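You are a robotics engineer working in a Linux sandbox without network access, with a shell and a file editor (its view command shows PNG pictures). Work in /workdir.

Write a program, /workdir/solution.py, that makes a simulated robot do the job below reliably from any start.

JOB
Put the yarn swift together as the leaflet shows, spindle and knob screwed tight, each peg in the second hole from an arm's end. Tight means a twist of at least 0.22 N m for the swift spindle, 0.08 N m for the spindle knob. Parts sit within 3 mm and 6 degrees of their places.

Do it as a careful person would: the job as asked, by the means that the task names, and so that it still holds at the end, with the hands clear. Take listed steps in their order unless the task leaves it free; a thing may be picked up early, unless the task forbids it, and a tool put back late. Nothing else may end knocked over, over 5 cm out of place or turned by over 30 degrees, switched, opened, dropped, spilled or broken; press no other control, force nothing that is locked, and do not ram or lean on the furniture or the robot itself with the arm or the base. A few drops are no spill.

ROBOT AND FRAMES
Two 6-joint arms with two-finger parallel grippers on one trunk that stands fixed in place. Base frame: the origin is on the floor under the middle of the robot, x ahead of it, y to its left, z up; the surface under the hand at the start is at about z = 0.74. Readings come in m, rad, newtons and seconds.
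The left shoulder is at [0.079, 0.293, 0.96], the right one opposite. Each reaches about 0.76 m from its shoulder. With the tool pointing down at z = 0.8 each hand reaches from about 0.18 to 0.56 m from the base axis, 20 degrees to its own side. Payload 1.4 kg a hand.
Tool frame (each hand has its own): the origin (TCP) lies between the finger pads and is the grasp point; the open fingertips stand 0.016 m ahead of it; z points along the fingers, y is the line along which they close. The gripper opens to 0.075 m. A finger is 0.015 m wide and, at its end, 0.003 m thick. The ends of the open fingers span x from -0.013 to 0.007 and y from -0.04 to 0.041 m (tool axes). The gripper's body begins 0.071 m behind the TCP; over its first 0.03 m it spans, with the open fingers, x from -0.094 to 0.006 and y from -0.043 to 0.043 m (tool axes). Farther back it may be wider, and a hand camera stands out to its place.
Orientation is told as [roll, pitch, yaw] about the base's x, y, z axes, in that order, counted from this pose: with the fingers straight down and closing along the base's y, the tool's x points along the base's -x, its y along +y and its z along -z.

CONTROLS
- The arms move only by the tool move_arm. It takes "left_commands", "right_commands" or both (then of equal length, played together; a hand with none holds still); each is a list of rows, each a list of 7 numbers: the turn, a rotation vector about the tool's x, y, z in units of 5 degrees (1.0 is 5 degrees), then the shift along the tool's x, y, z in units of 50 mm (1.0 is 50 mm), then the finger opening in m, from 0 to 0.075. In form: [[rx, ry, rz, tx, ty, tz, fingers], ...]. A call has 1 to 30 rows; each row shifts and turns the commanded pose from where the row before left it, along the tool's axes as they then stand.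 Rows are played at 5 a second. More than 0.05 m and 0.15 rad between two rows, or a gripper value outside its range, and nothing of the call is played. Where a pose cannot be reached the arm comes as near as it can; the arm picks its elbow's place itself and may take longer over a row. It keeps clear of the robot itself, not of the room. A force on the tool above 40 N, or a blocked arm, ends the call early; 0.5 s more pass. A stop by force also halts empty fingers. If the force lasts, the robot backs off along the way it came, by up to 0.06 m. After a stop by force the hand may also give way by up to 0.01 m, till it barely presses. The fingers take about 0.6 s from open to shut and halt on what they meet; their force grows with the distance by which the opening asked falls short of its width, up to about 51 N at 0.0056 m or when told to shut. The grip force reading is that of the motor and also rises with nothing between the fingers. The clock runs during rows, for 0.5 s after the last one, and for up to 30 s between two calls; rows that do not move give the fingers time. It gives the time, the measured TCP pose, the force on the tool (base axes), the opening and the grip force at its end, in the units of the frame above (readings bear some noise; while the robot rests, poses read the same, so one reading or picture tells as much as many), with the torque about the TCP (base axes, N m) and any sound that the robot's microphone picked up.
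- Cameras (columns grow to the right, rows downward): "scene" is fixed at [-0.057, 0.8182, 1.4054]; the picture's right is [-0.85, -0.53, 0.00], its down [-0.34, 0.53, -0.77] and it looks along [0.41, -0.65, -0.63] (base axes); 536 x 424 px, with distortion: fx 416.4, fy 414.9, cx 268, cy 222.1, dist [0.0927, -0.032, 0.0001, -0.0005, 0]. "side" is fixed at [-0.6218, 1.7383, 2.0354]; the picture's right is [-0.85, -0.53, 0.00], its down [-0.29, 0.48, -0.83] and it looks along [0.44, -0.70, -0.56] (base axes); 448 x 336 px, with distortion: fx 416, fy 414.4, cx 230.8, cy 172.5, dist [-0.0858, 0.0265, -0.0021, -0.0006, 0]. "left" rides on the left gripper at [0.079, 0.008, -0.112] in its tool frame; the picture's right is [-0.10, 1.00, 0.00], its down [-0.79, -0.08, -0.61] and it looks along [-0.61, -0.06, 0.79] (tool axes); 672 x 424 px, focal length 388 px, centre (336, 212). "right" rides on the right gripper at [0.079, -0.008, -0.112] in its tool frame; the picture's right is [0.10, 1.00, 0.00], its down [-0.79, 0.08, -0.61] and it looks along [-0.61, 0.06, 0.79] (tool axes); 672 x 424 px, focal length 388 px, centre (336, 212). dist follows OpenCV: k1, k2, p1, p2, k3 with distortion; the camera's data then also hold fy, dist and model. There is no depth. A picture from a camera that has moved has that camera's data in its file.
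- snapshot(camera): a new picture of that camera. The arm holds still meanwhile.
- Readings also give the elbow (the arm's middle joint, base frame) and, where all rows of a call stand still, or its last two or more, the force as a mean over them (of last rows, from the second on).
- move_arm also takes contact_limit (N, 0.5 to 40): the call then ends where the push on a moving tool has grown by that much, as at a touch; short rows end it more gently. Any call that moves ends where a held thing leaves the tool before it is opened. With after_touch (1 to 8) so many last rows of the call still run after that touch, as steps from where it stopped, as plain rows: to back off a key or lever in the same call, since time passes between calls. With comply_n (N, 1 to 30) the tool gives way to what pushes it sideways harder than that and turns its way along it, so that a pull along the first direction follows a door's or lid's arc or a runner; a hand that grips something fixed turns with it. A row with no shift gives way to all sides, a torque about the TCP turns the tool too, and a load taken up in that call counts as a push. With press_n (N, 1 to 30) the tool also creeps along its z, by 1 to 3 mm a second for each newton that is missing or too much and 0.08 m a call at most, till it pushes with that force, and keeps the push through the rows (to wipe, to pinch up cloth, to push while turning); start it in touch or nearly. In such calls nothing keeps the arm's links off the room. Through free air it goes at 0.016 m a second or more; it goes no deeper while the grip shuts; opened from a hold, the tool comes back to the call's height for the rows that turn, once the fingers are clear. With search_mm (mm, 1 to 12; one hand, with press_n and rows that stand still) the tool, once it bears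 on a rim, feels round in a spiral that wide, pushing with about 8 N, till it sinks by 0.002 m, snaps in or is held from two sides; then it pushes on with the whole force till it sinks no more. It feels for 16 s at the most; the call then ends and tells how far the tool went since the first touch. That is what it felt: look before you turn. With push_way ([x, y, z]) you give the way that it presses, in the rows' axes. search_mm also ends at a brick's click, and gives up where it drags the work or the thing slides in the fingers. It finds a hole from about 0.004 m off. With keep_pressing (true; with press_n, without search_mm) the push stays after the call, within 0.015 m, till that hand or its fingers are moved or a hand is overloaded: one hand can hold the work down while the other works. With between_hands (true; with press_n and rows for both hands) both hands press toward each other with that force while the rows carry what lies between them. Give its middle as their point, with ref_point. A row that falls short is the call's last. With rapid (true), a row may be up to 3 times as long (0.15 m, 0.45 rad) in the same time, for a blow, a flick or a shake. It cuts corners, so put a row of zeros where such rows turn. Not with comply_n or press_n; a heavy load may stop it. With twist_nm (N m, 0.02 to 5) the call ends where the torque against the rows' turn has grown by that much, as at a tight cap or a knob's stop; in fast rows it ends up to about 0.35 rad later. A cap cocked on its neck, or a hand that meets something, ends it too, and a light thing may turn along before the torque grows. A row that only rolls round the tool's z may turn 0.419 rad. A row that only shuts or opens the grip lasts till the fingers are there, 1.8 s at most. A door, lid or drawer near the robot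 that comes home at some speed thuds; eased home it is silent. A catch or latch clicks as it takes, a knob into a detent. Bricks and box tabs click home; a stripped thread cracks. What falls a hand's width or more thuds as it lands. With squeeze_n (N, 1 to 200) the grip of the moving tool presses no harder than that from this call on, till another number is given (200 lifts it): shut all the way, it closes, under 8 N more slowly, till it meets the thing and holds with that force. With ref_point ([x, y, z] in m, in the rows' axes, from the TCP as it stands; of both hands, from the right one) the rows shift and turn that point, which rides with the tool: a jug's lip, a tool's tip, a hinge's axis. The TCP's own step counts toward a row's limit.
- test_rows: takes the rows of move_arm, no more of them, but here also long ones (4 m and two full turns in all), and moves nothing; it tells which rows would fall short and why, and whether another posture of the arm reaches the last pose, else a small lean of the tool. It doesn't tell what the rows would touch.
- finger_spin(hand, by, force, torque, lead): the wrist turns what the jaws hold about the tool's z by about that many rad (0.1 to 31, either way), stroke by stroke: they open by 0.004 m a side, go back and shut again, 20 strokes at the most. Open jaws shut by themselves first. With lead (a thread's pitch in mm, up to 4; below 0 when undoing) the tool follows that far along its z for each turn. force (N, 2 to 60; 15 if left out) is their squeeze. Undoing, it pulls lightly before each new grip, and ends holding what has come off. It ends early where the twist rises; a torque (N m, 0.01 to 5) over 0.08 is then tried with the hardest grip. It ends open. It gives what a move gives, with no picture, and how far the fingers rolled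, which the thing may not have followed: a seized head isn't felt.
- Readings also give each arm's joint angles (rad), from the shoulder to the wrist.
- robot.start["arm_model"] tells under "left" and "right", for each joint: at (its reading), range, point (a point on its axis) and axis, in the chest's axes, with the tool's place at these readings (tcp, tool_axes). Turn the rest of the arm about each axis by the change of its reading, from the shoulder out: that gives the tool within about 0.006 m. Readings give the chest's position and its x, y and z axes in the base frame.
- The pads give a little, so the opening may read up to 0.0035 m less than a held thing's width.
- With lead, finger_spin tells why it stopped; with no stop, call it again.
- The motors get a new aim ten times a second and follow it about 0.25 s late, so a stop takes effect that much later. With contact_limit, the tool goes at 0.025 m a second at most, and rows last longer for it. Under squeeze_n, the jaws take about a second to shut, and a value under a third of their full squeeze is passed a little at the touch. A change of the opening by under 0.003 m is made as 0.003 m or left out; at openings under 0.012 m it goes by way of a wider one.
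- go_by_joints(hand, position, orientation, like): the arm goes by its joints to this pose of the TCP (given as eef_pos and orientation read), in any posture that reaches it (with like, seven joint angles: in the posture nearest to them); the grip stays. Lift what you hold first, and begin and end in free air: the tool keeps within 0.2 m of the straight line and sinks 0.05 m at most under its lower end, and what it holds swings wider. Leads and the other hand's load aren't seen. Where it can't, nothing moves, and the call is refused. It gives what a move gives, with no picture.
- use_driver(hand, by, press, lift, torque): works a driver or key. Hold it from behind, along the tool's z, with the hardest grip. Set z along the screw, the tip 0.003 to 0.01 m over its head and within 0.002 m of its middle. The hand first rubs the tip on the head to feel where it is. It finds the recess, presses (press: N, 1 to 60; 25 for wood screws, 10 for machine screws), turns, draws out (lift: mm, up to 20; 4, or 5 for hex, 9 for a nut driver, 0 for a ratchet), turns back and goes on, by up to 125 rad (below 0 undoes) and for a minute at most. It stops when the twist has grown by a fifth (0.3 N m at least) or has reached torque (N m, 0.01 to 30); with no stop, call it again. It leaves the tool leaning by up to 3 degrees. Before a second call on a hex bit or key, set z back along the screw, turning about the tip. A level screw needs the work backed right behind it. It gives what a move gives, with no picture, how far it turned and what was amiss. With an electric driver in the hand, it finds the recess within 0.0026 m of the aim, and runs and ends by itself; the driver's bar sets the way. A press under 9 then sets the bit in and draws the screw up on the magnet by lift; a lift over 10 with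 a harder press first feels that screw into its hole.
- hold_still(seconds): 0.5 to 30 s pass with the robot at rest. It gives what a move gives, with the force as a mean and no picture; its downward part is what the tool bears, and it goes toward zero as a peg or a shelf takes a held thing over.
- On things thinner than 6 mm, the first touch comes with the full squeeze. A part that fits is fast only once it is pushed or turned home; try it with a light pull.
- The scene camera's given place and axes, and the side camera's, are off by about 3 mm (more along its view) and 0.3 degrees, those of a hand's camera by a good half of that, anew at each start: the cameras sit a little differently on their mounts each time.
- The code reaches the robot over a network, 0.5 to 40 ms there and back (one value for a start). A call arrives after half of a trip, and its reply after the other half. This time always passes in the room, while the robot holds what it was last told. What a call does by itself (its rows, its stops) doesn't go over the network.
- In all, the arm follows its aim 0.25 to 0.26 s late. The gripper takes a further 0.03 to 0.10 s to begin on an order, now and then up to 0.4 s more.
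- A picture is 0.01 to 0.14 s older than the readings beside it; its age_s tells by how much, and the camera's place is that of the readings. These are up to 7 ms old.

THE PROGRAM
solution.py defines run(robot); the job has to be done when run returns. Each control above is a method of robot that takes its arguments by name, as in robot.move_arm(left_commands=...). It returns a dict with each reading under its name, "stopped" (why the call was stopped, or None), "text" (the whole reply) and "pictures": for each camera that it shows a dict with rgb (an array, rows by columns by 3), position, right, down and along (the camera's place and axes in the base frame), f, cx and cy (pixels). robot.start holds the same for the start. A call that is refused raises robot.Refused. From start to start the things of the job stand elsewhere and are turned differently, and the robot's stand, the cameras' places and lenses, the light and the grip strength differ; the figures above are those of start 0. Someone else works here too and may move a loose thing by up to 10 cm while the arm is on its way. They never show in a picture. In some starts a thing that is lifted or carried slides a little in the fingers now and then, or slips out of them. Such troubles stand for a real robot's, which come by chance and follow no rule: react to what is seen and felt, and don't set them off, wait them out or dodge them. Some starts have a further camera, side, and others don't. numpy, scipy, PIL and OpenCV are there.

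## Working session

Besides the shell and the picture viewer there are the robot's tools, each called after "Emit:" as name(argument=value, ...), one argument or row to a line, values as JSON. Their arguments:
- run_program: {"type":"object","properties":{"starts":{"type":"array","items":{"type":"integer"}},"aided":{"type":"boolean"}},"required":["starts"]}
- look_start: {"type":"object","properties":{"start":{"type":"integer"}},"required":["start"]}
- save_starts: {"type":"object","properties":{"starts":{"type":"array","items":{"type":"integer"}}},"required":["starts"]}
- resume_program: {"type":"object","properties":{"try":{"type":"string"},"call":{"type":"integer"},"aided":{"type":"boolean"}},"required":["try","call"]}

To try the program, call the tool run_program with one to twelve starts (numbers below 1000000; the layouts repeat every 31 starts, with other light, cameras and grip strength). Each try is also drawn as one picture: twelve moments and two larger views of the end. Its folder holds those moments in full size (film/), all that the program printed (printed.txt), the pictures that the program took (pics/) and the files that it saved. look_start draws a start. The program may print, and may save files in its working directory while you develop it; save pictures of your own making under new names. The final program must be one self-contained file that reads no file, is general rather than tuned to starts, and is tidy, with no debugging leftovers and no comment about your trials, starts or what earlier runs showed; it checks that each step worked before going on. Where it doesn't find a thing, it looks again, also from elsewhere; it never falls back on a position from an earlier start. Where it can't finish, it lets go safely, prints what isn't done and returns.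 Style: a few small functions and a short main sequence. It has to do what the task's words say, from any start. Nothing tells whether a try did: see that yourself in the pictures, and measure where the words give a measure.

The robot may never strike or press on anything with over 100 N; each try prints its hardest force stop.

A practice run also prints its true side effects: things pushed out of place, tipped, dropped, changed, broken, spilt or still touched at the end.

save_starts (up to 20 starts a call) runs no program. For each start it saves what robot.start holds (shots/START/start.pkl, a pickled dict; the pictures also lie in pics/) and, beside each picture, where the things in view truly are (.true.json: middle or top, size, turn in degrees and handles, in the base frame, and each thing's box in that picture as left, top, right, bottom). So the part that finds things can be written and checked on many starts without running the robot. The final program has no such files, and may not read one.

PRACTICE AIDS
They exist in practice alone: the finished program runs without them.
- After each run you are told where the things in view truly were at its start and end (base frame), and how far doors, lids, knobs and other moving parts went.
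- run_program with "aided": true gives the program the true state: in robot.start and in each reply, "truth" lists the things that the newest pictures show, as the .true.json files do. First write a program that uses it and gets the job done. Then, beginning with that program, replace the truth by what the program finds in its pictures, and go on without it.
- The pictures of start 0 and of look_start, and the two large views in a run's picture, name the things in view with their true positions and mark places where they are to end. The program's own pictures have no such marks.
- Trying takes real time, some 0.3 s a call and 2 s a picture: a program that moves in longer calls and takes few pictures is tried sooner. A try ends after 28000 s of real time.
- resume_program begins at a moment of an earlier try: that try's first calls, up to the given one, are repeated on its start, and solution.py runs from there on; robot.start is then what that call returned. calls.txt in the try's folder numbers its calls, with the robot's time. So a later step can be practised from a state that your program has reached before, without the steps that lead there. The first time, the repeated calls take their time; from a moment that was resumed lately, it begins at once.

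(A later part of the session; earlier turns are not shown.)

```bash
cd /workdir && cat src/i_steps.py
```

```text
# ---------------------------------------------------------------- looking round

LOOKOUTS = [np.array([x, y, TABLE]) for x in (0.27, 0.42, 0.57) for y in (-0.3, -0.05, 0.2, 0.45)]


def obstacles(bench, *but):
    return Relief([thing for thing in bench.things + [bench.stand] if thing not in but])


def park(bench, hand):
    aside = pose([0.17, 0.56 * hand.sign, 0.95], tool_at(1.15 * hand.sign, 0.1))
    if norm(hand.p - aside[:3, 3]) > 0.08:
        hand.lag = np.zeros(6)
        hand.play(route(hand, aside, obstacles(bench, hand.held)))


def travel(bench, hand, T):
    """Bring the tool to T, after getting the other hand out of the way."""
    park(bench, bench.hands[hand is bench.hands[0]])
    hand.lag = np.zeros(6)
    hand.play(route(hand, T, obstacles(bench, hand.held)))


def look_at(bench, point):
    """Look at the point from above, if possible with an empty hand, and search that picture for whatever is lost."""
    best = (np.inf, None, None)
    for hand in bench.hands:
        sight = apply(hand.camera.local, 0.33 * unit([0, -0.22, 1]))
        turns = [tool_at(yaw, pitch) for yaw in TURNS for pitch in (-0.15, 0, 0.2)]
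        poses = np.array([pose(point - R @ sight, R) for R in turns])
        relief = obstacles(bench, hand.held)
        total = cost(hand, poses, relief, OPEN) + 0.3 * np.abs(hand.joints(poses) - hand.joints(hand.T)).max(1)
        if hand.held:
            total += 5 + relief.crowding(poses @ hand.held.local, hand.held.shape.skin)
        if total.min() < best[0]:
            best = (total.min(), hand, poses[total.argmin()])
    _, hand, T = best
    if hand is None:
        return {}
    if not hand.held:
        hand.grip = OPEN
    travel(bench, hand, T)
    seen = bench.look(hand)
    bench.search()
    return seen


def scan(bench, picture):
    """Search a picture of the scene camera for the large things that are lost."""
    view = View(picture, bench.scene)
    for thing in list(bench.lost):
        if thing.shape.radius > 0.1:
            bench.find(view, thing)


def locate(bench, thing):
    """If the thing is lost, look for it: where it was last, in the scene with the hands aside, then all over the table."""
    thing = thing.chain[-1]
    last = np.r_[thing.p[:2], TABLE]
    if thing in bench.lost and thing.p[2]:
        look_at(bench, last)
    if thing in bench.lost and is_bar(thing):
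        for hand in bench.hands:
            park(bench, hand)
        scan(bench, bench.robot.snapshot(camera="scene")["pictures"]["scene"])
    points = sorted(LOOKOUTS, key=lambda point: norm(point - last))
    for point in points + [point + RANDOM.uniform([-0.05, 0.03, 0], [0.07, 0.15, 0]) for point in points]:
        if thing in bench.lost:
            look_at(bench, point)
    if thing in bench.lost:
        raise Trouble(f"the {thing.name} is nowhere to be seen")


def evidence(bench, thing, first, second):
    """By how many edges a look at the thing favours the first of two guesses at it, each a shape and a pose in its frame."""
    look_at(bench, thing.p + 0.02 * RANDOM.normal(size=3) * [1, 1, 0])
    doubt = 2 * bench.belief.doubt(thing, bench.view.camera) + LEEWAY
    fits = [bench.view.fit(Thing(thing.name, shape, thing.T @ T), bench.around(thing), doubt) for shape, T in (first, second)]
    P('>> twins', thing.name, [f and (round(f.met, 2), f.count) for f in fits])  #D
    return sum(sign * found.count * (found.met - 0.5) for sign, found in zip((1, -1), fits) if all(fits))


def tell_apart(bench, kind, *shapes):
    """The two feet differ only in the side that their notch is on, and so do the two arms."""
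    lower, upper = bench.parts["lower " + kind], bench.parts["upper " + kind]
    margin = 0
    for thing, sign in ((lower, 1), (upper, -1)) * 2:
        if abs(margin) < 12:
            margin += sign * evidence(bench, thing, *[(shape, pose()) for shape in shapes])
    for thing, name, shape in zip((lower, upper) if margin > 0 else (upper, lower), ("lower ", "upper "), shapes):
        thing.name, thing.shape = name + kind, shape
        bench.parts[thing.name] = thing


def survey(bench):
    """Find everything: large things in the scene picture, the rest with the hands' cameras."""
    scan(bench, bench.robot.start["pictures"]["scene"])
    for hand in bench.hands:
        bench.look(hand)
        bench.search()
    for name in ("block", "spindle"):
        bench.forget(bench.parts[name])
        locate(bench, bench.parts[name])
        bench.turn_block(bench.view)
    for thing in bench.parts.values():
        locate(bench, thing)
    tell_apart(bench, "foot", LOWER_FOOT, UPPER_FOOT)
    tell_apart(bench, "arm", LOWER_ARM, UPPER_ARM)


def vouched(seen, thing):
    """Whether anything was seen of the thing and of all that stands with it."""
    return any(seen[other] for other in seen if other.chain[-1] is thing.chain[-1])


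def must_see(bench, hand, thing):
    """Look, and make sure that the thing is where it should be."""
    seen = bench.look(hand)
    if seen.get(thing) is False and (thing.name == "peg" or not vouched(seen, thing)):
        bench.missed = thing if thing.name == "peg" else thing.chain[-1]
        raise Trouble(f"the {thing.name} is not where it was")
    return seen


def verify(bench, thing):
    """Have a good look at a thing that was missed. What is gone from there is lost, till it is found again."""
    seen = look_at(bench, thing.p) or {thing: False}
    near = [other for other in seen if seen[other] is False and norm(other.p - thing.p) < 0.1]
    for gone in {other.chain[-1] for other in near if not vouched(seen, other)}:
        bench.forget(gone)
    if thing in near and thing.carrier and vouched(seen, thing):
        bench.forget(thing)
    bench.search()


# ---------------------------------------------------------------- taking parts and setting them down

def reach_for(bench, hand, thing, way):
    """Put the open fingers round the thing."""
    hand.grip = way.opening
    travel(bench, hand, before(grasp(thing, way)))
    must_see(bench, hand, thing)
    hand.settle(raised(grasp(thing, way), 0.028), 0.003)
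    hand.trim()
    hand.go(raised(grasp(thing, way), 0.005), stride=0.012)
    must_see(bench, hand, thing)
    hand.settle(grasp(thing, way), 0.001, tries=2)


def close_on(bench, hand, thing, width):
    """Shut the fingers, which centres the thing between them and turns it flat against them."""
    hand.fingers(0)
    if abs(hand.opening - width) > 0.004:
        bench.shake(thing, 3)
        raise Trouble(f"the fingers have not closed on the {thing.name}")
    local = inv(hand.T) @ thing.T
    if is_bar(thing):
        local = moved(local, turn=swing(local[:3, 1], Y * np.sign(local[1, 1])))
    else:
        local = moved(local, turn=swing(local[:3, 2], unit(local[:3, 2] * [1, 0, 1])))
    ahead = np.r_[unit(np.cross(hand.T[:3, 1], Z)) @ hand.T[:3, :3], 0, 0, 0]
    spread = np.vstack([np.diag([0.0007, 0.0007, 0.0007, 0.008, 0.02, 0.008]), 0.0015 * ahead])
    bench.belief.put(thing, moved(local, -Y * local[1, 3]), spread, hand)
    hand.held, hand.width = thing, hand.opening


def lift(hand, height):
    """Straight up at first, then on to that height as near to straight as the arm can."""
    top = within_reach(hand, hand.reading(moved(hand.T, Z * height + (overhang(hand.held) if hand.held else 0))))
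    start = raised(hand.arm.read, min(height, 0.02))
    hand.play(line(hand.arm.read, start, 0.012) + line(start, top, 0.015))


def take(bench, hand, thing, way):
    hand.mishaps.append(grasp(thing, way))
    reach_for(bench, hand, thing, way)
    close_on(bench, hand, thing, way.width)
    lift(hand, 0.035)
    hand.mishaps.pop()
    bench.look(hand)


def let_go(bench, hand, carrier=None):
    thing, hand.held = hand.held, None
    hand.fingers(hand.opening + 0.014)
    bench.belief.hand_over(thing, carrier)
    bench.belief.loosen(thing, [0.001] * 3 + [0.01] * 3)


def withdraw(bench, hand):
    lift(hand, 0.045)
    return bench.look(hand)


def best_variant(bench, hand, goal, rise):
    thing = hand.held
    costs = delivery(hand, thing, inv(thing.local), goal, rise, obstacles(bench, thing))
    if np.isinf(costs.min()):
        raise Trouble(f"the {thing.name} can't be brought to its place as it is held")
    return variants(thing, goal)[costs.argmin()]


def set_down(bench, hand, goal):
    """Put the held thing on the table."""
    thing = hand.held
    goal = best_variant(bench, hand, goal, 0.02)
    travel(bench, hand, raised(goal, 0.02) @ inv(thing.local))
    bench.look(hand)
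    hand.trim()
    hand.go(raised(goal, -0.002) @ inv(thing.local), stride=0.007)
    let_go(bench, hand)
    bench.belief.put(thing, levelled(thing.T, rest_for(thing)), play(thing) * [3, 3, 2, 1.5, 1.5, 3])
    if withdraw(bench, hand).get(thing) is False:
        verify(bench, thing)


# ---------------------------------------------------------------- where to build, and where parts wait

# Half sizes of the rectangles about the site, along the lower foot and across it, that a waiting part has to keep out of.
FEET = [(0.16, 0.045), (0.055, 0.16)]
KEEP_OUT = {"lower foot": [], "upper foot": FEET[:1], "spindle": FEET, "ring": [(0.175, 0.06), (0.065, 0.175)], "lower arm": FEET,
            "upper arm": FEET + [(0.05, 0.225)], "knob": [(0.24, 0.055), (0.055, 0.24), (0.1, 0.1)], "peg": [(0.25, 0.25)]}
CROSS = np.array([(a, b, -0.01) for k in np.linspace(-0.145, 0.145, 15) for w in (-0.03, 0.03) for a, b in ((k, w), (w, k))])
SWEEP = np.array([(r * np.cos(a), r * np.sin(a), 0.052) for r in (0.17, 0.204) for a in np.arange(0, 2 * np.pi, 0.08)])


def in_the_way(thing, poses):
    """For each of these poses in the site's frame, whether the thing would hinder the work from there."""
    points = np.abs(spread_out(poses, thing.shape.skin)[..., :2])
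    return sum(((points < half).all(2).any(1) for half in KEEP_OUT[thing.name]), np.zeros(len(poses), bool))


def choose_site(bench):
    """A place for the lower foot: near both arms, with room for the swift to spin, and with few parts to clear away."""
    foot, loose = bench.parts["lower foot"], [thing for thing in bench.parts.values() if thing.name in KEEP_OUT]
    sites = np.array([levelled(foot.T, rest_for(foot))] + [
        pose((x, y, 0), rot(Z * yaw)) @ rest_for(foot)
        for x, y, yaw in itertools.product(np.arange(0.33, 0.48, 0.0125), np.arange(0.04, 0.36, 0.02), TURNS[:12])])
    relief, places = obstacles(bench, *loose), sites[:, :2, 3]
    total = relief.crowding(sites, SWEEP) + relief.crowding(sites, CROSS) + 50 * ~bench.on_table(sites, CROSS)
    total += 100 * np.maximum(np.linalg.norm(places - shoulder(1)[:2], axis=1) - 0.4, 0)
    total += 25 * np.maximum(np.linalg.norm(places - shoulder(-1)[:2], axis=1) - 0.58, 0)
    total += sum((3 if is_bar(thing) else 2) * in_the_way(thing, np.linalg.inv(sites) @ thing.T) for thing in loose)
    total[0] -= 1.5
    P('>> site', total.min().round(1), total.argmin(), places[total.argmin()], round(np.degrees(heading(sites[total.argmin(), :3, 0]))))  #D
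    return sites[total.argmin()]


def rest_for(thing):
    return KINDS[thing.name].rests[thing.name == "spindle"]


def rests(bench, thing, relief, count):
    """Some free places on the table where the thing can wait."""
    turned = np.array([pose(R=rot(Z * yaw)) @ rest_for(thing) for yaw in RANDOM.uniform(-np.pi, np.pi, 200)])
    poses = np.tile(turned, (80 if is_bar(thing) else 20, 1, 1))
    poses[:, :2, 3] += RANDOM.uniform([0.24, -0.35], [0.6, 0.6], (len(poses), 2))
    poses = poses[bench.on_table(poses, 1.1 * thing.shape.skin[::7])]
    poses = poses[~in_the_way(thing, inv(bench.site) @ poses)]
    crowding = relief.crowding(poses, thing.shape.skin)
    return poses[np.argsort(crowding, kind="stable")[:min(count, (crowding < 0.5).sum())]]


def plan_relay(bench, thing, goal, rise):
    """The cheapest move to a free place from which the thing can go to the goal, if one is given: cost, hand, way, place."""
    relief, best = obstacles(bench, thing), (np.inf, None, None, None)
    options = pickups(bench.hands, thing, relief)
    for rest in rests(bench, thing, relief, 60) if options else ():
        total, hand, way = plan_move(options, thing, rest, 0.02, relief)
        if total < best[0]:
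            there = Thing(thing.name, thing.shape, rest)
            onward = pickups(bench.hands, there, relief)
            total += plan_move(onward, there, rest if goal is None else goal, rise, relief)[0]
            best = min(best, (total, hand, way, rest), key=lambda plan: plan[0])
    P('PLAN relay', thing.name, '%.1f' % best[0], best[1] and (best[1].name, np.round(best[2], 3), best[3][:2, 3]))  #D
    return best


def hemmed_in(bench, thing):
    """Whether the thing is a bar that lies too near the robot's stand for a good grip."""
    if not is_bar(thing) or thing.p[0] > 0.25:
        return False
    grips = pickups(bench.hands, thing, obstacles(bench, thing))
    P('>> hemmed', thing.name, thing.p, min([value + near_stand(hand, grasp(thing, way), way.opening) for value, hand, way in grips], default=99))  #D
    return all(value + near_stand(hand, grasp(thing, way), way.opening) > 5 for value, hand, way in grips)


def hooks(hand, thing, out):
    """Ways to hook the shut fingers behind a bar, beside its notch: cost, pose of the tool, and which end that pulls out."""
    _, half_width, half_height = thing.shape.skin.max(0)
    for offset, behind, turn, pitch, lean in itertools.product(
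            (-0.11, -0.042, 0.042, 0.11), (0.014, 0.009), (-1.57, 1.57), (0, 0.3), (0.65, 0.8)):
        R = rot(np.cross(Z, out) * lean) @ tool_at(heading(out) + turn, pitch)
        tip = apply(thing.T, [offset, 0, half_height - 0.009]) - out * (half_width + behind)
        hook = pose(tip - 0.016 * R[:, 2], R)
        points = apply(hand.reading(moved(hook, 0.004 * out + 0.014 * Z)), hand_skin(0))
        overlap = np.max(0.176 - points[np.abs(points[:, 2] - 0.825) < 0.03, 0], initial=0)
        yield strain(hand, hook) + 400 * overlap + 15 * abs(offset) - 100 * behind + lean, hook, offset


def draw_out(bench, thing):
    """Pull a bar away from the robot's stand. It swings about its far end."""
    relief, out, options = obstacles(bench, thing), thing.T[:3, 1] * np.sign(thing.T[0, 1]), []
    for hand in bench.hands:
        for (value, hook, offset), pull in itertools.product(hooks(hand, thing, out), (0.05, 0.035, 0.02)):
            pivot = thing.p - thing.T[:3, 0] * np.sign(offset) * thing.shape.radius
            pulled = moved(thing.T, turn=swing(hook[:3, 3] - pivot, hook[:3, 3] + out * pull - pivot) * Z, about=pivot)
            poses = np.array([moved(hook, 0.03 * (out + Z)), moved(hook, out * (pull + 0.012))])
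            total = value + cost(hand, poses, relief, 0).sum() + relief.crowding(pulled[None], thing.shape.skin)[0]
            options.append((total - 50 * pull, hand, pulled, inv(thing.T) @ hook, *poses))
    total, hand, pulled, hold, waiting, end = min(options, key=lambda option: option[0])
    P('>> draw', thing.name, hand.name, total, hold[:3, 2:].T.round(3), gap(thing.T, pulled).round(3))  #D
    if total < LAST_RESORT:
        hand.fingers(0)
        travel(bench, hand, waiting)
        must_see(bench, hand, thing)
        hook = thing.T @ hold
        with contextlib.suppress(Trouble):
            hand.settle(moved(hook, 0.004 * out + 0.014 * Z), 0.003)
        with contextlib.suppress(Trouble):
            hand.go(hook, hook, stride=0.007)
        hand.go(end, end, stride=0.007)
        thing.local = pulled
        find_again(bench, hand, thing)
    return total < LAST_RESORT


def topple(bench, thing):
    """Push a bar that stands on its edge over onto its underside. Its notch tells which side that is."""
    _, half_width, top = thing.shape.skin.max(0)
    other_way, margin = pose(Z * (top + thing.shape.skin[:, 2].min()), rot(Y * np.pi)), 5
    for _ in range(4):
        if abs(margin) < 12:
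            margin += evidence(bench, thing, (thing.shape, pose()), (thing.shape, other_way))
    if margin < 0:
        thing.local = thing.local @ other_way
    relief, over, options = obstacles(bench, thing), -thing.T[:3, 2], []
    for hand, offset, turn, pitch in itertools.product(bench.hands, (-0.08, -0.04, 0.04, 0.08), (-1.57, 1.57), (0, 0.3, 0.6)):
        R = tool_at(heading(over) + turn, pitch)
        start = pose(apply(thing.T, [offset, 0, top + 0.013]) + Z * (half_width - 0.009) - 0.016 * R[:, 2], R)
        poses = np.array([before(start), start, moved(start, 0.045 * over)])
        options.append((cost(hand, poses, relief, 0).sum() + 15 * abs(offset), hand, inv(thing.T) @ start))
    total, hand, hold = min(options, key=lambda option: option[0])
    P('>> topple', thing.name, round(margin), hand.name, total, over.round(2))  #D
    if np.isinf(total):
        raise Trouble(f"the {thing.name} can't be pushed over")
    hand.fingers(0)
    travel(bench, hand, before(thing.T @ hold))
    must_see(bench, hand, thing)
    hand.settle(raised(thing.T @ hold, 0.02), 0.003)
    hand.settle(thing.T @ hold, 0.002)
    hand.go(*[moved(thing.T @ hold, 0.045 * over)] * 2, stride=0.007)
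    find_again(bench, hand, thing)


def find_again(bench, hand, thing):
    lift(hand, 0.06)
    bench.forget(thing)
    locate(bench, thing)


def free_up(bench, thing):
    """Find the thing; if need be, lay it flat and get it out from beside the robot's stand."""
    locate(bench, thing)
    for _ in range(4):
        if on_edge(thing):
            topple(bench, thing)
        elif not hemmed_in(bench, thing) or not draw_out(bench, thing):
            return


def put_aside(bench, thing, goal=None, rise=0.02, limit=np.inf):
    """Move the thing to a better place, if that can be done for less than the limit."""
    total, hand, way, rest = plan_relay(bench, thing, goal, rise)
    if total < limit:
        take(bench, hand, thing, way)
        set_down(bench, hand, rest)
    return total < limit


def empty(bench, hand):
    """Set down what the hand holds, at the easiest free place: as it should rest, else a little higher, else on end."""
    thing = hand.held
    if thing is None:
        return
    relief = obstacles(bench, thing)
    places = rests(bench, thing, relief, 100)
    on_end = [pose((*place[:2, 3], TABLE - thing.shape.skin[:, 2].min())) for place in places if not is_bar(thing)]
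    for goals in (places, [raised(place, 0.008) for place in places], on_end):
        costs = [delivery(hand, thing, inv(thing.local), goal, 0.02, relief).min() for goal in goals]
        if np.isfinite(costs).any():
            return set_down(bench, hand, goals[np.argmin(costs)])
    raise Trouble(f"there is no place to set the {thing.name} down")


def fetch(bench, thing, goal, rise):
    """Take the thing up so that it can go to the goal; if no one grasp does that well, move it to a better place first."""
    for hand in bench.hands:
        if hand.held is thing:
            if np.isfinite(delivery(hand, thing, inv(thing.local), goal, rise, obstacles(bench, thing)).min()):
                return hand
        empty(bench, hand)
    for relays in range(3):
        free_up(bench, thing)
        relief = obstacles(bench, thing)
        total, hand, way = plan_move(pickups(bench.hands, thing, relief), thing, goal, rise, relief)
        P('PLAN', thing.name, '%.1f' % total, hand and hand.name, way and np.round(way, 3))  #D
        stays = thing.name in ("peg", "spindle") and not lies(thing)
        if total < 6 + 3 * relays or stays and hand or not put_aside(bench, thing, goal, rise, total - 1.5):
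            break
    else:
        hand = None
    if hand is None:
        if bench.parts["lower arm"].carrier is bench.parts["spindle"]:
            turn_arms(bench, 0.8, 0.2)
        raise Trouble(f"the {thing.name} can't be brought to its place")
    take(bench, hand, thing, way)
    return hand


def askew(thing):
    return is_bar(thing) and thing.p[2] > rest_for(thing)[2, 3] + 0.0035


def lay_foot(bench):
    """Clear a site, and lay the lower foot there."""
    foot = bench.parts["lower foot"]
    for hand in bench.hands:
        empty(bench, hand)
    for thing in bench.parts.values():
        locate(bench, thing)
    bench.site = choose_site(bench)
    for thing in sorted(bench.parts.values(), key=lambda thing: (not askew(thing), thing.shape.radius)):
        if thing.name in KEEP_OUT and (askew(thing) or in_the_way(thing, inv(bench.site)[None] @ thing.T)[0]):
            free_up(bench, thing)
            if not put_aside(bench, thing):
                look_at(bench, LOOKOUTS[RANDOM.integers(len(LOOKOUTS))])
                raise Trouble(f"the {thing.name} can't be cleared away")
    if norm(gap(foot.T, bench.site)) > 0.01:
        set_down(bench, fetch(bench, foot, bench.site, 0.02), bench.site)
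    locate(bench, foot)
    if off_site(bench, 0.02):
        raise Trouble("the lower foot is not at its site")


def off_site(bench, margin):
    """Whether the lower foot is shifted or turned from its site by about that much."""
    foot = bench.parts["lower foot"]
    return norm(foot.p - bench.site[:3, 3]) + foot.shape.radius * abs(foot.T[:3, 0] @ bench.site[:3, 1]) / 2 > margin
```

```bash
cd /workdir && cat src/h_plan.py src/d_kin.py; grep -n "STAND" -A14 src/b_shapes.py | head -60; cat dev/build.sh dev/final.sh dev/fakes.sh dev/x.sh
```

```text
# ---------------------------------------------------------------- room to move, and ways to hold things

CELL, CORNER = 0.002, np.array([-0.1, -0.8])
MARGINS = (-0.004, 0.002, 0.005, 0.01, 0.02)
LAST_RESORT = 20.0
CROWDING = np.array([np.inf, LAST_RESORT, 2.0, 0.6, 0.15, 0.0])
JOINT_MARGINS = np.array([0.1, 0.1, 0.25, 0.06, 0.1, 0.12])


class Relief:
    """The height of the things on the table, cell by cell, grown by each of the margins."""

    def __init__(self, things):
        top = np.zeros((550, 850), np.float32)
        pieces = [apply(thing.T, corners) for thing in things for _, corners in thing.shape.hulls]
        for corners in sorted(pieces, key=lambda corners: corners[:, 2].max()):
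            cv2.fillConvexPoly(top, cv2.convexHull(self.cells(corners)[:, ::-1].copy()), corners[:, 2].max())
        discs = [cv2.getStructuringElement(cv2.MORPH_ELLIPSE, (2 * round(max(m, 0) / CELL) + 1,) * 2) for m in MARGINS]
        self.tops = np.dstack([np.maximum(cv2.dilate(top, disc) + m, TABLE - 0.001 + min(m, 0))
                               for m, disc in zip(MARGINS, discs)])

    @staticmethod
    def cells(points):
        return np.clip(np.round((points[..., :2] - CORNER) / CELL), 0, [549, 849]).astype(np.int32)

    def crowding(self, poses, points):
        """For each pose, the cost of how near these points come to anything."""
        points = spread_out(poses, points)
        cells = self.cells(points)
        return CROWDING[(points[..., 2:] > self.tops[cells[..., 0], cells[..., 1]]).all(1).sum(1)]

    def bears(self, T, points):
        """Whether there is something right under these points: the table or a thing."""
        return np.isinf(self.crowding(raised(T, -0.012)[None], points)[0])


STAND_RELIEF = Relief([Thing("stand", STAND)])


def strain(hand, poses):
    """For each pose of the tool, the cost of how near the joints are to their ends."""
    q = hand.joints(poses)
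    spare = np.minimum(q - LIMITS[:, 0], LIMITS[:, 1] - q) / JOINT_MARGINS
    least = spare.min(-1)
    return (1.5 / np.maximum(spare, 1) ** 2).sum(-1) + np.where(least > 1, 0, np.where(least > 0.4, LAST_RESORT, np.inf))


def hand_skin(opening):
    return gripper(round(opening * 500) * 2).skin


def cost(hand, poses, relief, opening):
    """For each pose of the tool, how awkward it is; infinite if it is out of reach or in something's way."""
    total = strain(hand, poses)
    reached = np.isfinite(total)
    total[reached] += relief.crowding(poses[reached], hand_skin(opening))
    return total


class Grip(NamedTuple):
    """How a kind of part is held."""
    width: float
    depth: float  # how far ahead of the TCP the fingers pinch it
    floor: float  # the fingertips stay above this z of the part
    pitch: float  # the lean of the hand that shows its fit best
    steep: float  # beyond this lean the camera shows its fit poorly
    aim: float = 0.0  # mm by which its hole lies farther ahead than the camera makes it seem
    offsets: tuple = (0.0,)  # places along a bar
    necks: tuple = ()  # other places along its axis, with their widths


class Way(NamedTuple):
    """One way to hold a part: the hand faces by the yaw, leans forward by the pitch and sideways by the lean."""
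    yaw: float
    pitch: float
    offset: float
    width: float
    lean: float = 0.0

    @property
    def opening(self):
        return self.width + (0.013 if self.lean else 0.02)


FOOT_GRIP = Grip(0.044, 0.004, -0.007, 0.25, 0.7, offsets=(0, 0.037, 0.05, -0.05, 0.075, -0.075))
ARM_GRIP = Grip(0.032, 0.008, -0.005, 0.25, 0.7, 0.8, (0, 0.031, 0.045, -0.045, 0.07, -0.07, 0.1, -0.1))
GRIPS = {"lower foot": FOOT_GRIP, "upper foot": FOOT_GRIP, "lower arm": ARM_GRIP, "upper arm": ARM_GRIP,
         "spindle": Grip(0.034, 0.003, -0.021, 0.15, 0.35, necks=((-0.012, 0.034), (0.027, 0.008), (-0.039, 0.008))),
         "ring": Grip(0.03, 0.011, -0.0035, 0.15, 0.55, -0.5),
         "knob": Grip(0.03, 0.006, -0.0075, 0.0, 0.7),
         "peg": Grip(0.0156, 0.002, 0.026, 0.3, 0.55, necks=((0.003, 0.012),))}
PITCHES = (-0.3, 0, 0.15, 0.3, 0.45, 0.6, 0.75, 0.9)
TURNS = np.arange(24) * np.pi / 12


def tool_at(yaw, pitch):
    return rot(Z * yaw) @ rot(-Y * pitch) @ DOWN


def ways_to_hold(thing):
    """Every way to hold the thing as it lies or stands."""
    grip, product = GRIPS[thing.name], itertools.product

    def clear(way):
        return not thing.shape.contains(apply(inv(thing.T) @ grasp(thing, way), hand_skin(way.width + 0.006)))

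    if is_bar(thing):
        return [Way(*way) for way in product((0, np.pi), PITCHES, grip.offsets, [grip.width], (0, -0.18, 0.18))]
    if lies(thing):
        ways = [Way(yaw, pitch, *neck) for yaw, pitch, neck in product((0, np.pi), np.arange(-0.9, 0.91, 0.1), grip.necks)]
        return [way._replace(lean=lean) for way in filter(clear, ways) for lean in (0, -0.2, 0.2, -0.4, 0.4)]
    ways = [Way(0, pitch, 0, grip.width) for pitch in PITCHES]
    if thing.name == "peg":
        ways += filter(clear, [Way(0, pitch, *grip.necks[0]) for pitch in PITCHES[-3:]])
    return [way._replace(yaw=yaw) for way in ways for yaw in TURNS]


def grasp(thing, way):
    """The pose of the tool for one of those ways."""
    grip, T, yaw = GRIPS[thing.name], thing.T, way.yaw
    depth = 0.009 if way.width < grip.width else grip.depth
    below = (0.016 - depth) * np.cos(way.pitch) + 0.007 * abs(np.sin(way.pitch))
    below += (0.015 if is_bar(thing) else way.opening / 2) * abs(way.lean)
    yaw += heading(T[:3, 0]) if is_bar(thing) else heading(T[:3, 2]) if lies(thing) else 0
    along = np.cos(yaw) * X + np.sin(yaw) * Y
    if lies(thing) or way.width < grip.width:
        pinch = apply(T, Z * way.offset)
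        pinch[2] = max(pinch[2], (T[2, 3] - 0.0078 if thing.name == "peg" and lies(thing) else TABLE) + 0.002 + below)
    else:
        pinch = apply(T, Z * (grip.floor + below)) + way.offset * unit(along - T[:3, 2] * (along @ T[:3, 2]))
    R = rot(along * way.lean) @ tool_at(yaw, way.pitch)
    return pose(pinch - R[:, 2] * depth, R)


def before(T):
    """Where the tool waits and looks before a grasp at T."""
    return raised(T @ pose(-0.025 * Z), 0.025)


def variants(thing, T):
    """The poses in which the thing looks the same as at T."""
    return np.array([T @ pose(R=rot(Z * turn)) for turn in ((0, np.pi) if is_bar(thing) else TURNS)])


def clockwise_runs(costs):
    """For each of the turns, how many that are not ruled out follow each other clockwise from it."""
    return np.array([np.argmin(np.r_[np.roll(costs[::-1] < LAST_RESORT, i + 1), False]) for i in range(len(costs))])


def blindness(thing, hold, camera):
    """The cost of a hold that puts the part's tenon at the picture's rim, or hides it behind the part."""
    seen = inv(hold @ camera.local)
    tip = unit(apply(seen, Z * thing.shape.skin[:, 2].min()))
    return 50 * max(-tip[1] / tip[2] - 0.44, 0) + 25 * max(0.54 - np.arccos(abs(tip @ seen[:3, 2])), 0)


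def delivery(hand, thing, hold, goal, rise, relief):
    """For each variant of the goal, the cost of setting the thing there from above. The hold is the tool in its frame."""
    poses = variants(thing, goal) @ hold
    above = poses + rise * np.outer([0, 0, 1, 0], [0, 0, 0, 1])
    pitch, grip = np.arctan2(-poses[:, 2, 0], -poses[:, 2, 2]), GRIPS[thing.name]
    total = strain(hand, above) / 2 + 1.5 * np.abs(pitch - grip.pitch) + 8 * np.abs(poses[:, 2, 1])
    if is_bar(thing) and rise > 0.03:
        total += 300 * max(abs(hold[0, 3]) - 0.048, 0)
    if goal[2, 3] > TABLE + 0.05 and thing.name == "peg":
        total += blindness(thing, hold, hand.camera)
    if goal[2, 3] > TABLE + 0.02:
        total += 5 * np.maximum(pitch - grip.steep, 0) + 25 * np.maximum(0.85 - hand.joints(poses)[:, 2], 0)
    reached = np.isfinite(total)
    total[reached] += cost(hand, poses[reached], relief, grip.width + 0.012)
    if thing.name == "knob" and goal[2, 3] > TABLE + 0.05:
        total += 0.5 * np.maximum(14 - clockwise_runs(total), 0)
    return total


def dislike(thing, way):
    if is_bar(thing):
        return 15 * abs(way.offset) + (way.offset < 0) + 15 * abs(way.lean)
    return 4 * abs(way.lean) + 2 * (way.width < 0.01)


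def pickups(hands, thing, relief):
    """The ways in which the hands can get hold of the thing: cost, hand and way."""
    found = []
    for opening, group in itertools.groupby(sorted(ways_to_hold(thing), key=lambda way: way.opening), lambda way: way.opening):
        ways = list(group)
        poses = np.array([grasp(thing, way) for way in ways])
        waits = np.array([before(T) for T in poses])
        for hand in hands:
            total = cost(hand, poses, relief, opening) + cost(hand, waits, relief, opening) / 3
            total += [dislike(thing, way) for way in ways]
            total += 0.15 * np.abs(hand.joints(waits) - hand.joints(hand.T)).max(1)
            for T in hand.mishaps:
                total += 3 * (np.linalg.norm((poses - T)[:, :3] * [1, 1, 1, 25], axis=(1, 2)) < 0.7)
            found += [(value, hand, way) for value, way in zip(total, ways) if np.isfinite(value)]
    return sorted(found, key=lambda option: option[0])


def overhang(thing):
    """The shift that draws the thing out from under the robot's stand."""
    points = apply(thing.T, thing.shape.skin)
    return X * np.max(0.18 - points[np.abs(points[:, 1]) < 0.44, 0], initial=0)


def near_stand(hand, T, opening):
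    """The robot keeps its hands off its stand by their readings, wherever they truly are."""
    return 0 if T[0, 3] > 0.36 else 10 * min(STAND_RELIEF.crowding(hand.reading(T)[None], hand_skin(opening))[0], 1)


def plan_move(options, thing, goal, rise, relief):
    """Of these pickups, the cheapest one that also takes the thing to the goal: cost, hand and way."""
    best, known = (np.inf, None, None), {}
    if relief.crowding(moved(thing.T, 0.04 * Z + overhang(thing))[None], thing.shape.skin) >= LAST_RESORT:
        return best
    for value, hand, way in options:
        if value >= best[0]:
            break
        key = (hand, way[1:4]) if not is_bar(thing) and not lies(thing) else (hand, way[:4])
        if key not in known:
            known[key] = delivery(hand, thing, inv(thing.T) @ grasp(thing, way._replace(lean=0)), goal, rise, relief).min()
        if value + known[key] < best[0]:
            total = value + known[key] + near_stand(hand, grasp(thing, way), way.opening)
            best = min(best, (total, hand, way), key=lambda plan: plan[0])
    return best


def within_reach(hand, read):
    """This reading, drawn towards the arm's base or away from it till the arm can get there."""
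    out = unit((read[:3, 3] - shoulder(hand.sign)) * [1, 1, 0])
    for shift in sorted(np.arange(-0.25, 0.1, 0.01), key=abs):
        if slack(inverse(hand.sign, moved(read, out * shift))) > 0.04:
            return moved(read, out * shift)
    return clamped(hand.sign, read, 0.05)


def crossing(hand, tops, bow):
    """Readings that lead from one pose to the other by the joints, which bow out by that much on the way."""
    qa, qb = inverse(hand.sign, np.array(tops))
    shares = np.linspace(0, 1, int(((np.abs(qb - qa) + 1.3 * np.abs(bow)) * [1.2, 1.2, 1, 1, 1, 1]).max() / 0.115) + 2)
    q = qa + np.outer(shares, qb - qa) + np.outer(np.sin(np.pi * shares), bow)
    return [forward(hand.sign, joints)[0] for joints in q] if slack(q).min() > 0.02 else []


def route(hand, goal, relief):
    """Readings that lead to the goal, or as near as the arm gets: up, across as low as is safe, and down."""
    points = hand.shape.skin
    if hand.held:
        points = np.vstack([points, apply(hand.held.local, hand.held.shape.skin)])
    ends = (hand.arm.read, within_reach(hand, hand.reading(goal)))
    errors = (inv(hand.arm.read) @ hand.T, inv(hand.reading(goal)) @ goal)
    lowest = [apply(T, points)[:, 2].min() for T in (hand.T, goal)]
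    best, bows = (np.inf, None), np.outer((0, -0.3, 0.3), (0, 1, -1.2, 0.2, 0, 0))
    for _ in range(12):
        for height, bow in itertools.product((0.765, 0.79, 0.82, 0.85, 0.88, 0.91, 0.94), bows):
            tops = [within_reach(hand, raised(T, max(height - low, 0))) for T, low in zip(ends, lowest)]
            if across := crossing(hand, tops, bow):
                path = line(ends[0], tops[0], 0.03)[:-1] + across + line(tops[1], ends[1], 0.025)
                dense = np.array([between(A, B, k) @ between(*errors, i / len(across))
                                  for i, (A, B) in enumerate(zip(across, across[1:])) for k in (0.33, 0.67, 1)])
                on_way = np.minimum(*[np.linalg.norm(dense[:, :3, 3] - T[:3, 3], axis=1) for T in (hand.T, goal)]) > 0.03
                crowding = relief.crowding(dense, points)
                if crowding.max() < LAST_RESORT:
                    best = min(best, (8 * (crowding * on_way).max() + 0.05 * len(path), path), key=lambda option: option[0])
        if best[1]:
            return best[1]
        bows = bows * [0, 1, 1, 1, 0, 0] * 0.8 + RANDOM.normal(0, [0.2, 0.1, 0.1, 0.1, 0, 0.6], bows.shape)
    raise Trouble(f"the {hand.name} hand finds no clear way")

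# ---------------------------------------------------------------- kinematics

LIMITS = np.array([[-2.583, 3.019], [-1.536, 2.059], [0.34, 3.054], [-1.536, 1.536], [0.035, 3.107], [-2.059, 2.059]])
UPPER, FORE, BEND, WRIST = 0.264, 0.2523, 0.2403, 0.0739
WRIST_TO_TCP = np.array([0.044, 0, 0.1664])
STIFFNESS = np.array([80, 80, 80, 10, 10, 10])


def shoulder(sign):
    return np.array([0.06, 0.3 * sign, 0.96])


def forward(sign, q):
    """The tool's pose and the places of shoulder, elbow and the two wrist joints. sign is 1 for the left arm."""
    out = np.array([np.cos(q[0]), -sign * np.sin(q[0]), 0])

    def leaning(angle):
        return out * np.sin(angle) + Z * np.cos(angle)

    pitch = q[1] + q[2] + q[3]
    joints = shoulder(sign) + np.cumsum([0.02 * out, UPPER * leaning(q[1]), FORE * leaning(q[1] + q[2] - BEND),
                                         WRIST * leaning(pitch)], axis=0)
    ahead = leaning(pitch - np.pi / 2)
    R = np.column_stack([-ahead, np.cross(Z, out), leaning(pitch)])
    R = rot(ahead * sign * (q[4] - np.pi / 2)) @ R @ rot(-Z * sign * q[5])
    return pose(joints[3] + R @ WRIST_TO_TCP, R), joints


def inverse(sign, T):
    """The joint angles for one tool pose or a stack of them. For a pose that is too far, the elbow is at its end."""
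    R = T[..., :3, :3]
    x, y, z = np.moveaxis(T[..., :3, 3] - R @ WRIST_TO_TCP - shoulder(sign), -1, 0)
    turn = np.arctan2(y, x)
    c, s = np.cos(turn), np.sin(turn)
    pitch = np.arctan2(R[..., 0, 2] * c + R[..., 1, 2] * s, R[..., 2, 2]) % (2 * np.pi)
    lean = np.arcsin(np.clip(R[..., 1, 2] * c - R[..., 0, 2] * s, -1, 1))
    ahead = np.stack([-c * np.cos(pitch), -s * np.cos(pitch), np.sin(pitch)], -1)
    roll = np.arctan2((ahead * R[..., 1]).sum(-1), -(ahead * R[..., 0]).sum(-1))
    r, h = np.hypot(x, y) - 0.02 - WRIST * np.sin(pitch), z - WRIST * np.cos(pitch)
    fold = np.clip((r * r + h * h - UPPER ** 2 - FORE ** 2) / (2 * UPPER * FORE), -1, np.cos(LIMITS[2, 0] - BEND))
    elbow = np.arccos(fold)
    lift = np.arctan2(r, h) - np.arctan2(FORE * np.sin(elbow), UPPER + FORE * fold)
    return np.stack([-sign * turn, lift, elbow + BEND, pitch - lift - elbow - BEND, np.pi / 2 + sign * lean, -sign * roll], -1)


def sprung(sign, T, wrench):
    """The joints are springs: this is the command under which the tool, held at T, exerts that force and torque."""
    q = inverse(sign, T)
    held = forward(sign, q)[0]
    slopes = np.array([gap(held, forward(sign, q + step)[0]) / 1e-5 for step in 1e-5 * np.eye(6)])
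    return forward(sign, q + slopes @ wrench / STIFFNESS)[0] @ inv(held) @ T


def slack(q):
    """How far the joints are from their nearest end, in rad."""
    return np.minimum(q - LIMITS[:, 0], LIMITS[:, 1] - q).min(-1)


def clamped(sign, T, margin=0.0):
    """T, or the pose next to it at which every joint keeps that margin from its ends."""
    return forward(sign, np.clip(inverse(sign, T), *(LIMITS + [margin, -margin]).T))[0]
124:STAND = Shape(0.004).box((-0.09, -0.432, 0.8), (0.164, 0.432, 0.85)).box((-0.09, -0.04, 0.8), (-0.01, 0.04, 1.5))
125:STAND.box((0.01, 0.25, 0.8), (0.11, 0.35, 1.0)).box((0.01, -0.35, 0.8), (0.11, -0.25, 1.0))
126-LEAFLET = Shape(0.008)
127-for share in np.linspace(0, 0.9, 10):
128-    LEAFLET.hull([(x, y, z) for y in (-0.212, 0.212) for k in (share, share + 0.1)
129-                  for x, z in ((0.1365 * k, 0.265 * k), (0.1365 * k + 0.01, 0))])
130-PAGE = np.array([(0.045, -0.21, 0.087), (0, -0.21, 0), (0, 0.21, 0), (0.045, 0.21, 0.087)])
131-for a, b, out in zip(PAGE, PAGE[1:], (-Y, unit([-0.1365, 0, -0.265]), Y)):
132-    front = unit([-0.265, 0, 0.1365])
133-    LEAFLET.edge(a, b, unit(front + out / 20), unit(out / 20 - front), SMOOTH, roughness=0.002)
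134-
135-FINGER = [(x, y, 0.0165) for x in (-0.004, 0.007) for y in (0, 0.002)] + [(0.008, 0.007, -0.015), (-0.022, 0.006, -0.015),
136-                                                                          (-0.022, 0, -0.015), (0.008, 0, -0.015)]
137-KNUCKLE = FINGER[4:] + [(x, y, z) for x in (-0.055, 0.009) for y in (0, 0.023) for z in (-0.055, -0.072)]
138-
139-
#!/bin/bash
# usage: dev/build.sh files... : dev build of solution.py
cd /workdir; cat src/[a-y]_*.py dev/dv.py dev/hooks.py "$@" > solution.py; python3 -m py_compile solution.py
#!/bin/bash
# the self-contained build of solution.py
cd /workdir; cat src/[a-y]_*.py | grep -v '#D$' | cat -s | python3 -c "
import sys,re
s=sys.stdin.read()
s=re.sub(r'\n+(?=(def |class |@functools|# -----))',lambda m:'\n\n\n',s)
s=re.sub(r'(@functools.cache)\n+',r'\1\n',s)
sys.stdout.write(s)" > solution.py; python3 -m py_compile solution.py; wc solution.py
#!/bin/bash
cd /workdir; dev/build.sh; printf '%s\n' "$@" | OMP_NUM_THREADS=1 OPENBLAS_NUM_THREADS=1 xargs -P2 -I{} sh -c 'python3 dev/fake.py {} > /tmp/fake{}.out 2>&1'
for s in "$@"; do tail -4 /tmp/fake$s.out; grep "${PAT:-PLAN\|TROUB\|site\|UNRE}" /tmp/fake_start$s/log.txt; done
#!/bin/bash
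# usage: dev/x.sh <<'E' ... E : runs a snippet after all sources + helpers
cd /workdir; f=$(mktemp /tmp/xXXXX.py); cat src/[a-y]_*.py dev/dv.py - > $f; OMP_NUM_THREADS=1 OPENBLAS_NUM_THREADS=1 python3 $f "$@"
```

```bash
cd /workdir && grep -n "body" runs/049_start1107/log.txt | head -5; grep -l "robot's body" runs/*/printed.txt runs/*/log.txt 2>/dev/null | tr '\n' ' '; echo; grep -h "body" runs/*/printed.txt | sort | uniq -c | sort -rn | head -20; cat dev/hooks.py | head -80
```

```text
950:   #580 747.6s l 9r  [0.28, 0.3413, 0.9088] F [-0.4, -0.2, -0.2] M [0.0, 0.01, 0.01] g 0.0120 59 left hand out of reach, approached as far as the arm can: row 1 (row 1: the arm would meet the robot's body; short by 0.012 m and 0.017 rad)
954:   #582 749.1s l 4r  [0.2796, 0.341, 0.9089] F [0.4, 0.2, -0.8] M [0.01, 0.03, -0.02] g 0.0120 59 left hand out of reach, approached as far as the arm can: row 1 (row 1: the arm would meet the robot's body; short by 0.009 m and 0.0 rad)
958:   #583 749.9s l 4r  [0.2796, 0.341, 0.9089] F [-0.5, 0.5, -0.1] M [0.03, -0.02, 0.02] g 0.0120 60 left hand out of reach, approached as far as the arm can: row 1 (row 1: the arm would meet the robot's body; short by 0.01 m and 0.0 rad)
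962:   #584 750.7s l 4r  [0.2796, 0.341, 0.9089] F [-0.3, -0.3, -0.6] M [0.0, 0.02, 0.02] g 0.0120 59 left hand out of reach, approached as far as the arm can: row 1 (row 1: the arm would meet the robot's body; short by 0.01 m and 0.0 rad)
966:   #585 751.5s l 4r  [0.2797, 0.3411, 0.9089] F [0.2, 0.4, -0.3] M [0.01, -0.02, 0.0] g 0.0120 59 left hand out of reach, approached as far as the arm can: row 1 (row 1: the arm would meet the robot's body; short by 0.01 m and 0.0 rad)
runs/027_start25/printed.txt runs/013_start18/log.txt runs/015_start2/log.txt runs/017_start3/log.txt runs/017_start7/log.txt runs/023_start0/log.txt runs/023_start14/log.txt runs/026_start25/log.txt runs/028_start25/log.txt runs/029_start25/log.txt runs/029_start56/log.txt runs/030_start56/log.txt runs/031_start25/log.txt runs/031_start56/log.txt runs/035_start363/log.txt runs/035_start371/log.txt runs/049_start1107/log.txt 
      2 dict_keys(['stopped', 'text', 'right hand would fall short', 'truth', 'pictures']) right hand would fall short: row 17, 18, 19, 20, 21, 22, 23, 24, 25, 26, 27, 28, 29, 30 (row 17: the arm would meet the robot's body; short by 0.003 m and 0.0 rad; no clear posture reaches the last pose from here)
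# development hooks: logging, checkpoints
LOG=open('log.txt','w')
exec(open('/workdir/dev/lay.py').read())
def P(*a): print(*a,file=LOG); LOG.flush()
TMAX=1300 if 'fake' not in os.getcwd() else 1e9
class Rob:
    _is_robot=True
    def __init__(s,r,n=0): s.r=r; s.start=r.start; s.n=n; s.Refused=r.Refused; s.truth=r.start.get('truth'); s.npic=0; s.t=r.start.get('time_s',0)
    def __getattr__(s,name):
        f=getattr(s.r,name)
        def g(**kw):
            try: o=f(**kw)
            except s.Refused as e:
                P('   REFUSED',name,e); raise
            if name!='test_rows': s.n+=1
            s.truth=o.get('truth',s.truth); s.t=o.get('time_s',s.t)
            if s.t>TMAX: raise RuntimeError('dev abort')
            if name=='snapshot': s.last_pic=o['pictures'][kw['camera']]; s.npic+=1; return o
            side=kw.get('hand') or ('left' if 'left_commands' in kw or 'right_commands' not in kw else 'right')
            opt={k:(round(v,3) if isinstance(v,float) else v) for k,v in kw.items() if 'commands' not in k and k!='hand'}
            extra=[l for l in o['text'].split('\n') if not l.startswith(('time_s','left_e','right_e','left_o','right_o','left_c','right_c','left_f','right_f','left_g','right_g','left_j','right_j','chest','left joints','right joints','truth'))]
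            if side+'_eef_pos' in o:
                P('   #%d %.1fs'%(s.n,s.t),side[0],name if name!='move_arm' else '%dr'%len(kw[side+'_commands']),opt or '',o[side+'_eef_pos'],'F',o[side+'_contact_force'],'M',o[side+'_ft_torque'],'g %.4f %.0f'%(o[side+'_opening'],o[side+'_gripper_force']),' | '.join(extra)[:400])
            else: P('   ',name,o['text'][:400])
            return o
        return g
LOOKS=[]
_sight=Bench.sight
def sight(self,view,thing,others):
    T0=inv(view.camera.T)@thing.T; r=_sight(self,view,thing,others)
    d=gap(view.camera.T@T0,thing.T)
    self.note=getattr(self,'note',[])+['%s%s'%(thing.name.replace('lower ','L').replace('upper ','U'),('(%.0f,%.0f,%.0f|%.1f)'%(*d[:3]*1000,np.degrees(norm(d[3:]))) if norm(d[:3])>.001 or norm(d[3:])>.01 else '') if r else {False:'!',None:'.'}[r])]
    return r
Bench.sight=sight
_look=Bench.look
def look(self,hand,*a,**k):
    self.note=[]; self.view=None; state=dumps(self); r=_look(self,hand,*a,**k)
    P(' look %d'%len(LOOKS),hand.name,' '.join(self.note))
    pic=self.robot.last_pic; cam=getattr(hand,'camera',hand)
    LOOKS.append(dict(state=state,n=self.robot.n,pic=dict(pic,rgb=None,png=cv2.imencode('.png',np.asarray(pic['rgb'],np.uint8))[1]),cam=cam.T,things=[(t.name,t.T) for t in self.things],hands=[(h.T,h.opening) for h in self.hands],truth=self.robot.truth,side=hand.name))
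    with open('looks.pkl','ab') as f: pickle.dump(LOOKS[-1],f); LOOKS[-1]=None
    return r
Bench.look=look
_find=Bench.find
def find(self,view,thing):
    _find(self,view,thing)
    if thing not in self.lost: P('   found',thing.name,thing.p.round(3).tolist(),'lying' if lies(thing) else '')
Bench.find=find
def checkpoint(B,name,**extra):
    P('== checkpoint',name,'call',B.robot.n,'t %.0f'%B.robot.t)
    open('cp_%s.pkl'%name,'wb').write(dumps((B,B.robot.n,extra)))
def restore(robot,path):
    r=Rob(robot); B,r.n,extra=loads(open(path,'rb').read(),r); return B
def versus(B,*names):
    for u in truth_things(B.robot.truth or []):
        c=[t for t in B.things if t.name==u.name or 'arm' in t.name and 'arm' in u.name]
        if c and (not names or u.name in names):
            t=min(c,key=lambda t:norm(t.p-u.p)); P('    truth',u.name,u.p.round(3).tolist(),'y%.0f est y%.0f'%(np.degrees(heading(u.T[:3,0])),np.degrees(heading(t.T[:3,0]))),'est-true',((t.p-u.p)*1000).round(1))
def NOTE(B,tag,t,T,mouth=0):
    d=gap(T@pose(Z*mouth),t.T@pose(Z*mouth)); tr=[u for u in truth_things(B.robot.truth or []) if u.name==t.name or 'arm' in t.name and 'arm' in u.name]
    u=min(tr,key=lambda u:norm(u.p-t.p)) if tr else None
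    P('>>',t.name,tag,'off',(d[:3]*1000).round(1),'tilt',np.degrees(swing(T[:3,2],t.T[:3,2]))[:2].round(1),'yaw %.1f'%wrap(np.degrees(d[5]),180) if t.shape.radius>.12 else '', 'true %s y%.0f est-true %s'%(u.p.round(3).tolist(),np.degrees(heading(u.T[:3,0])),((t.p-u.p)*1000).round(1)) if u else '')
START=int(os.getcwd().split('start')[-1]) if 'start' in os.getcwd() else 0
```

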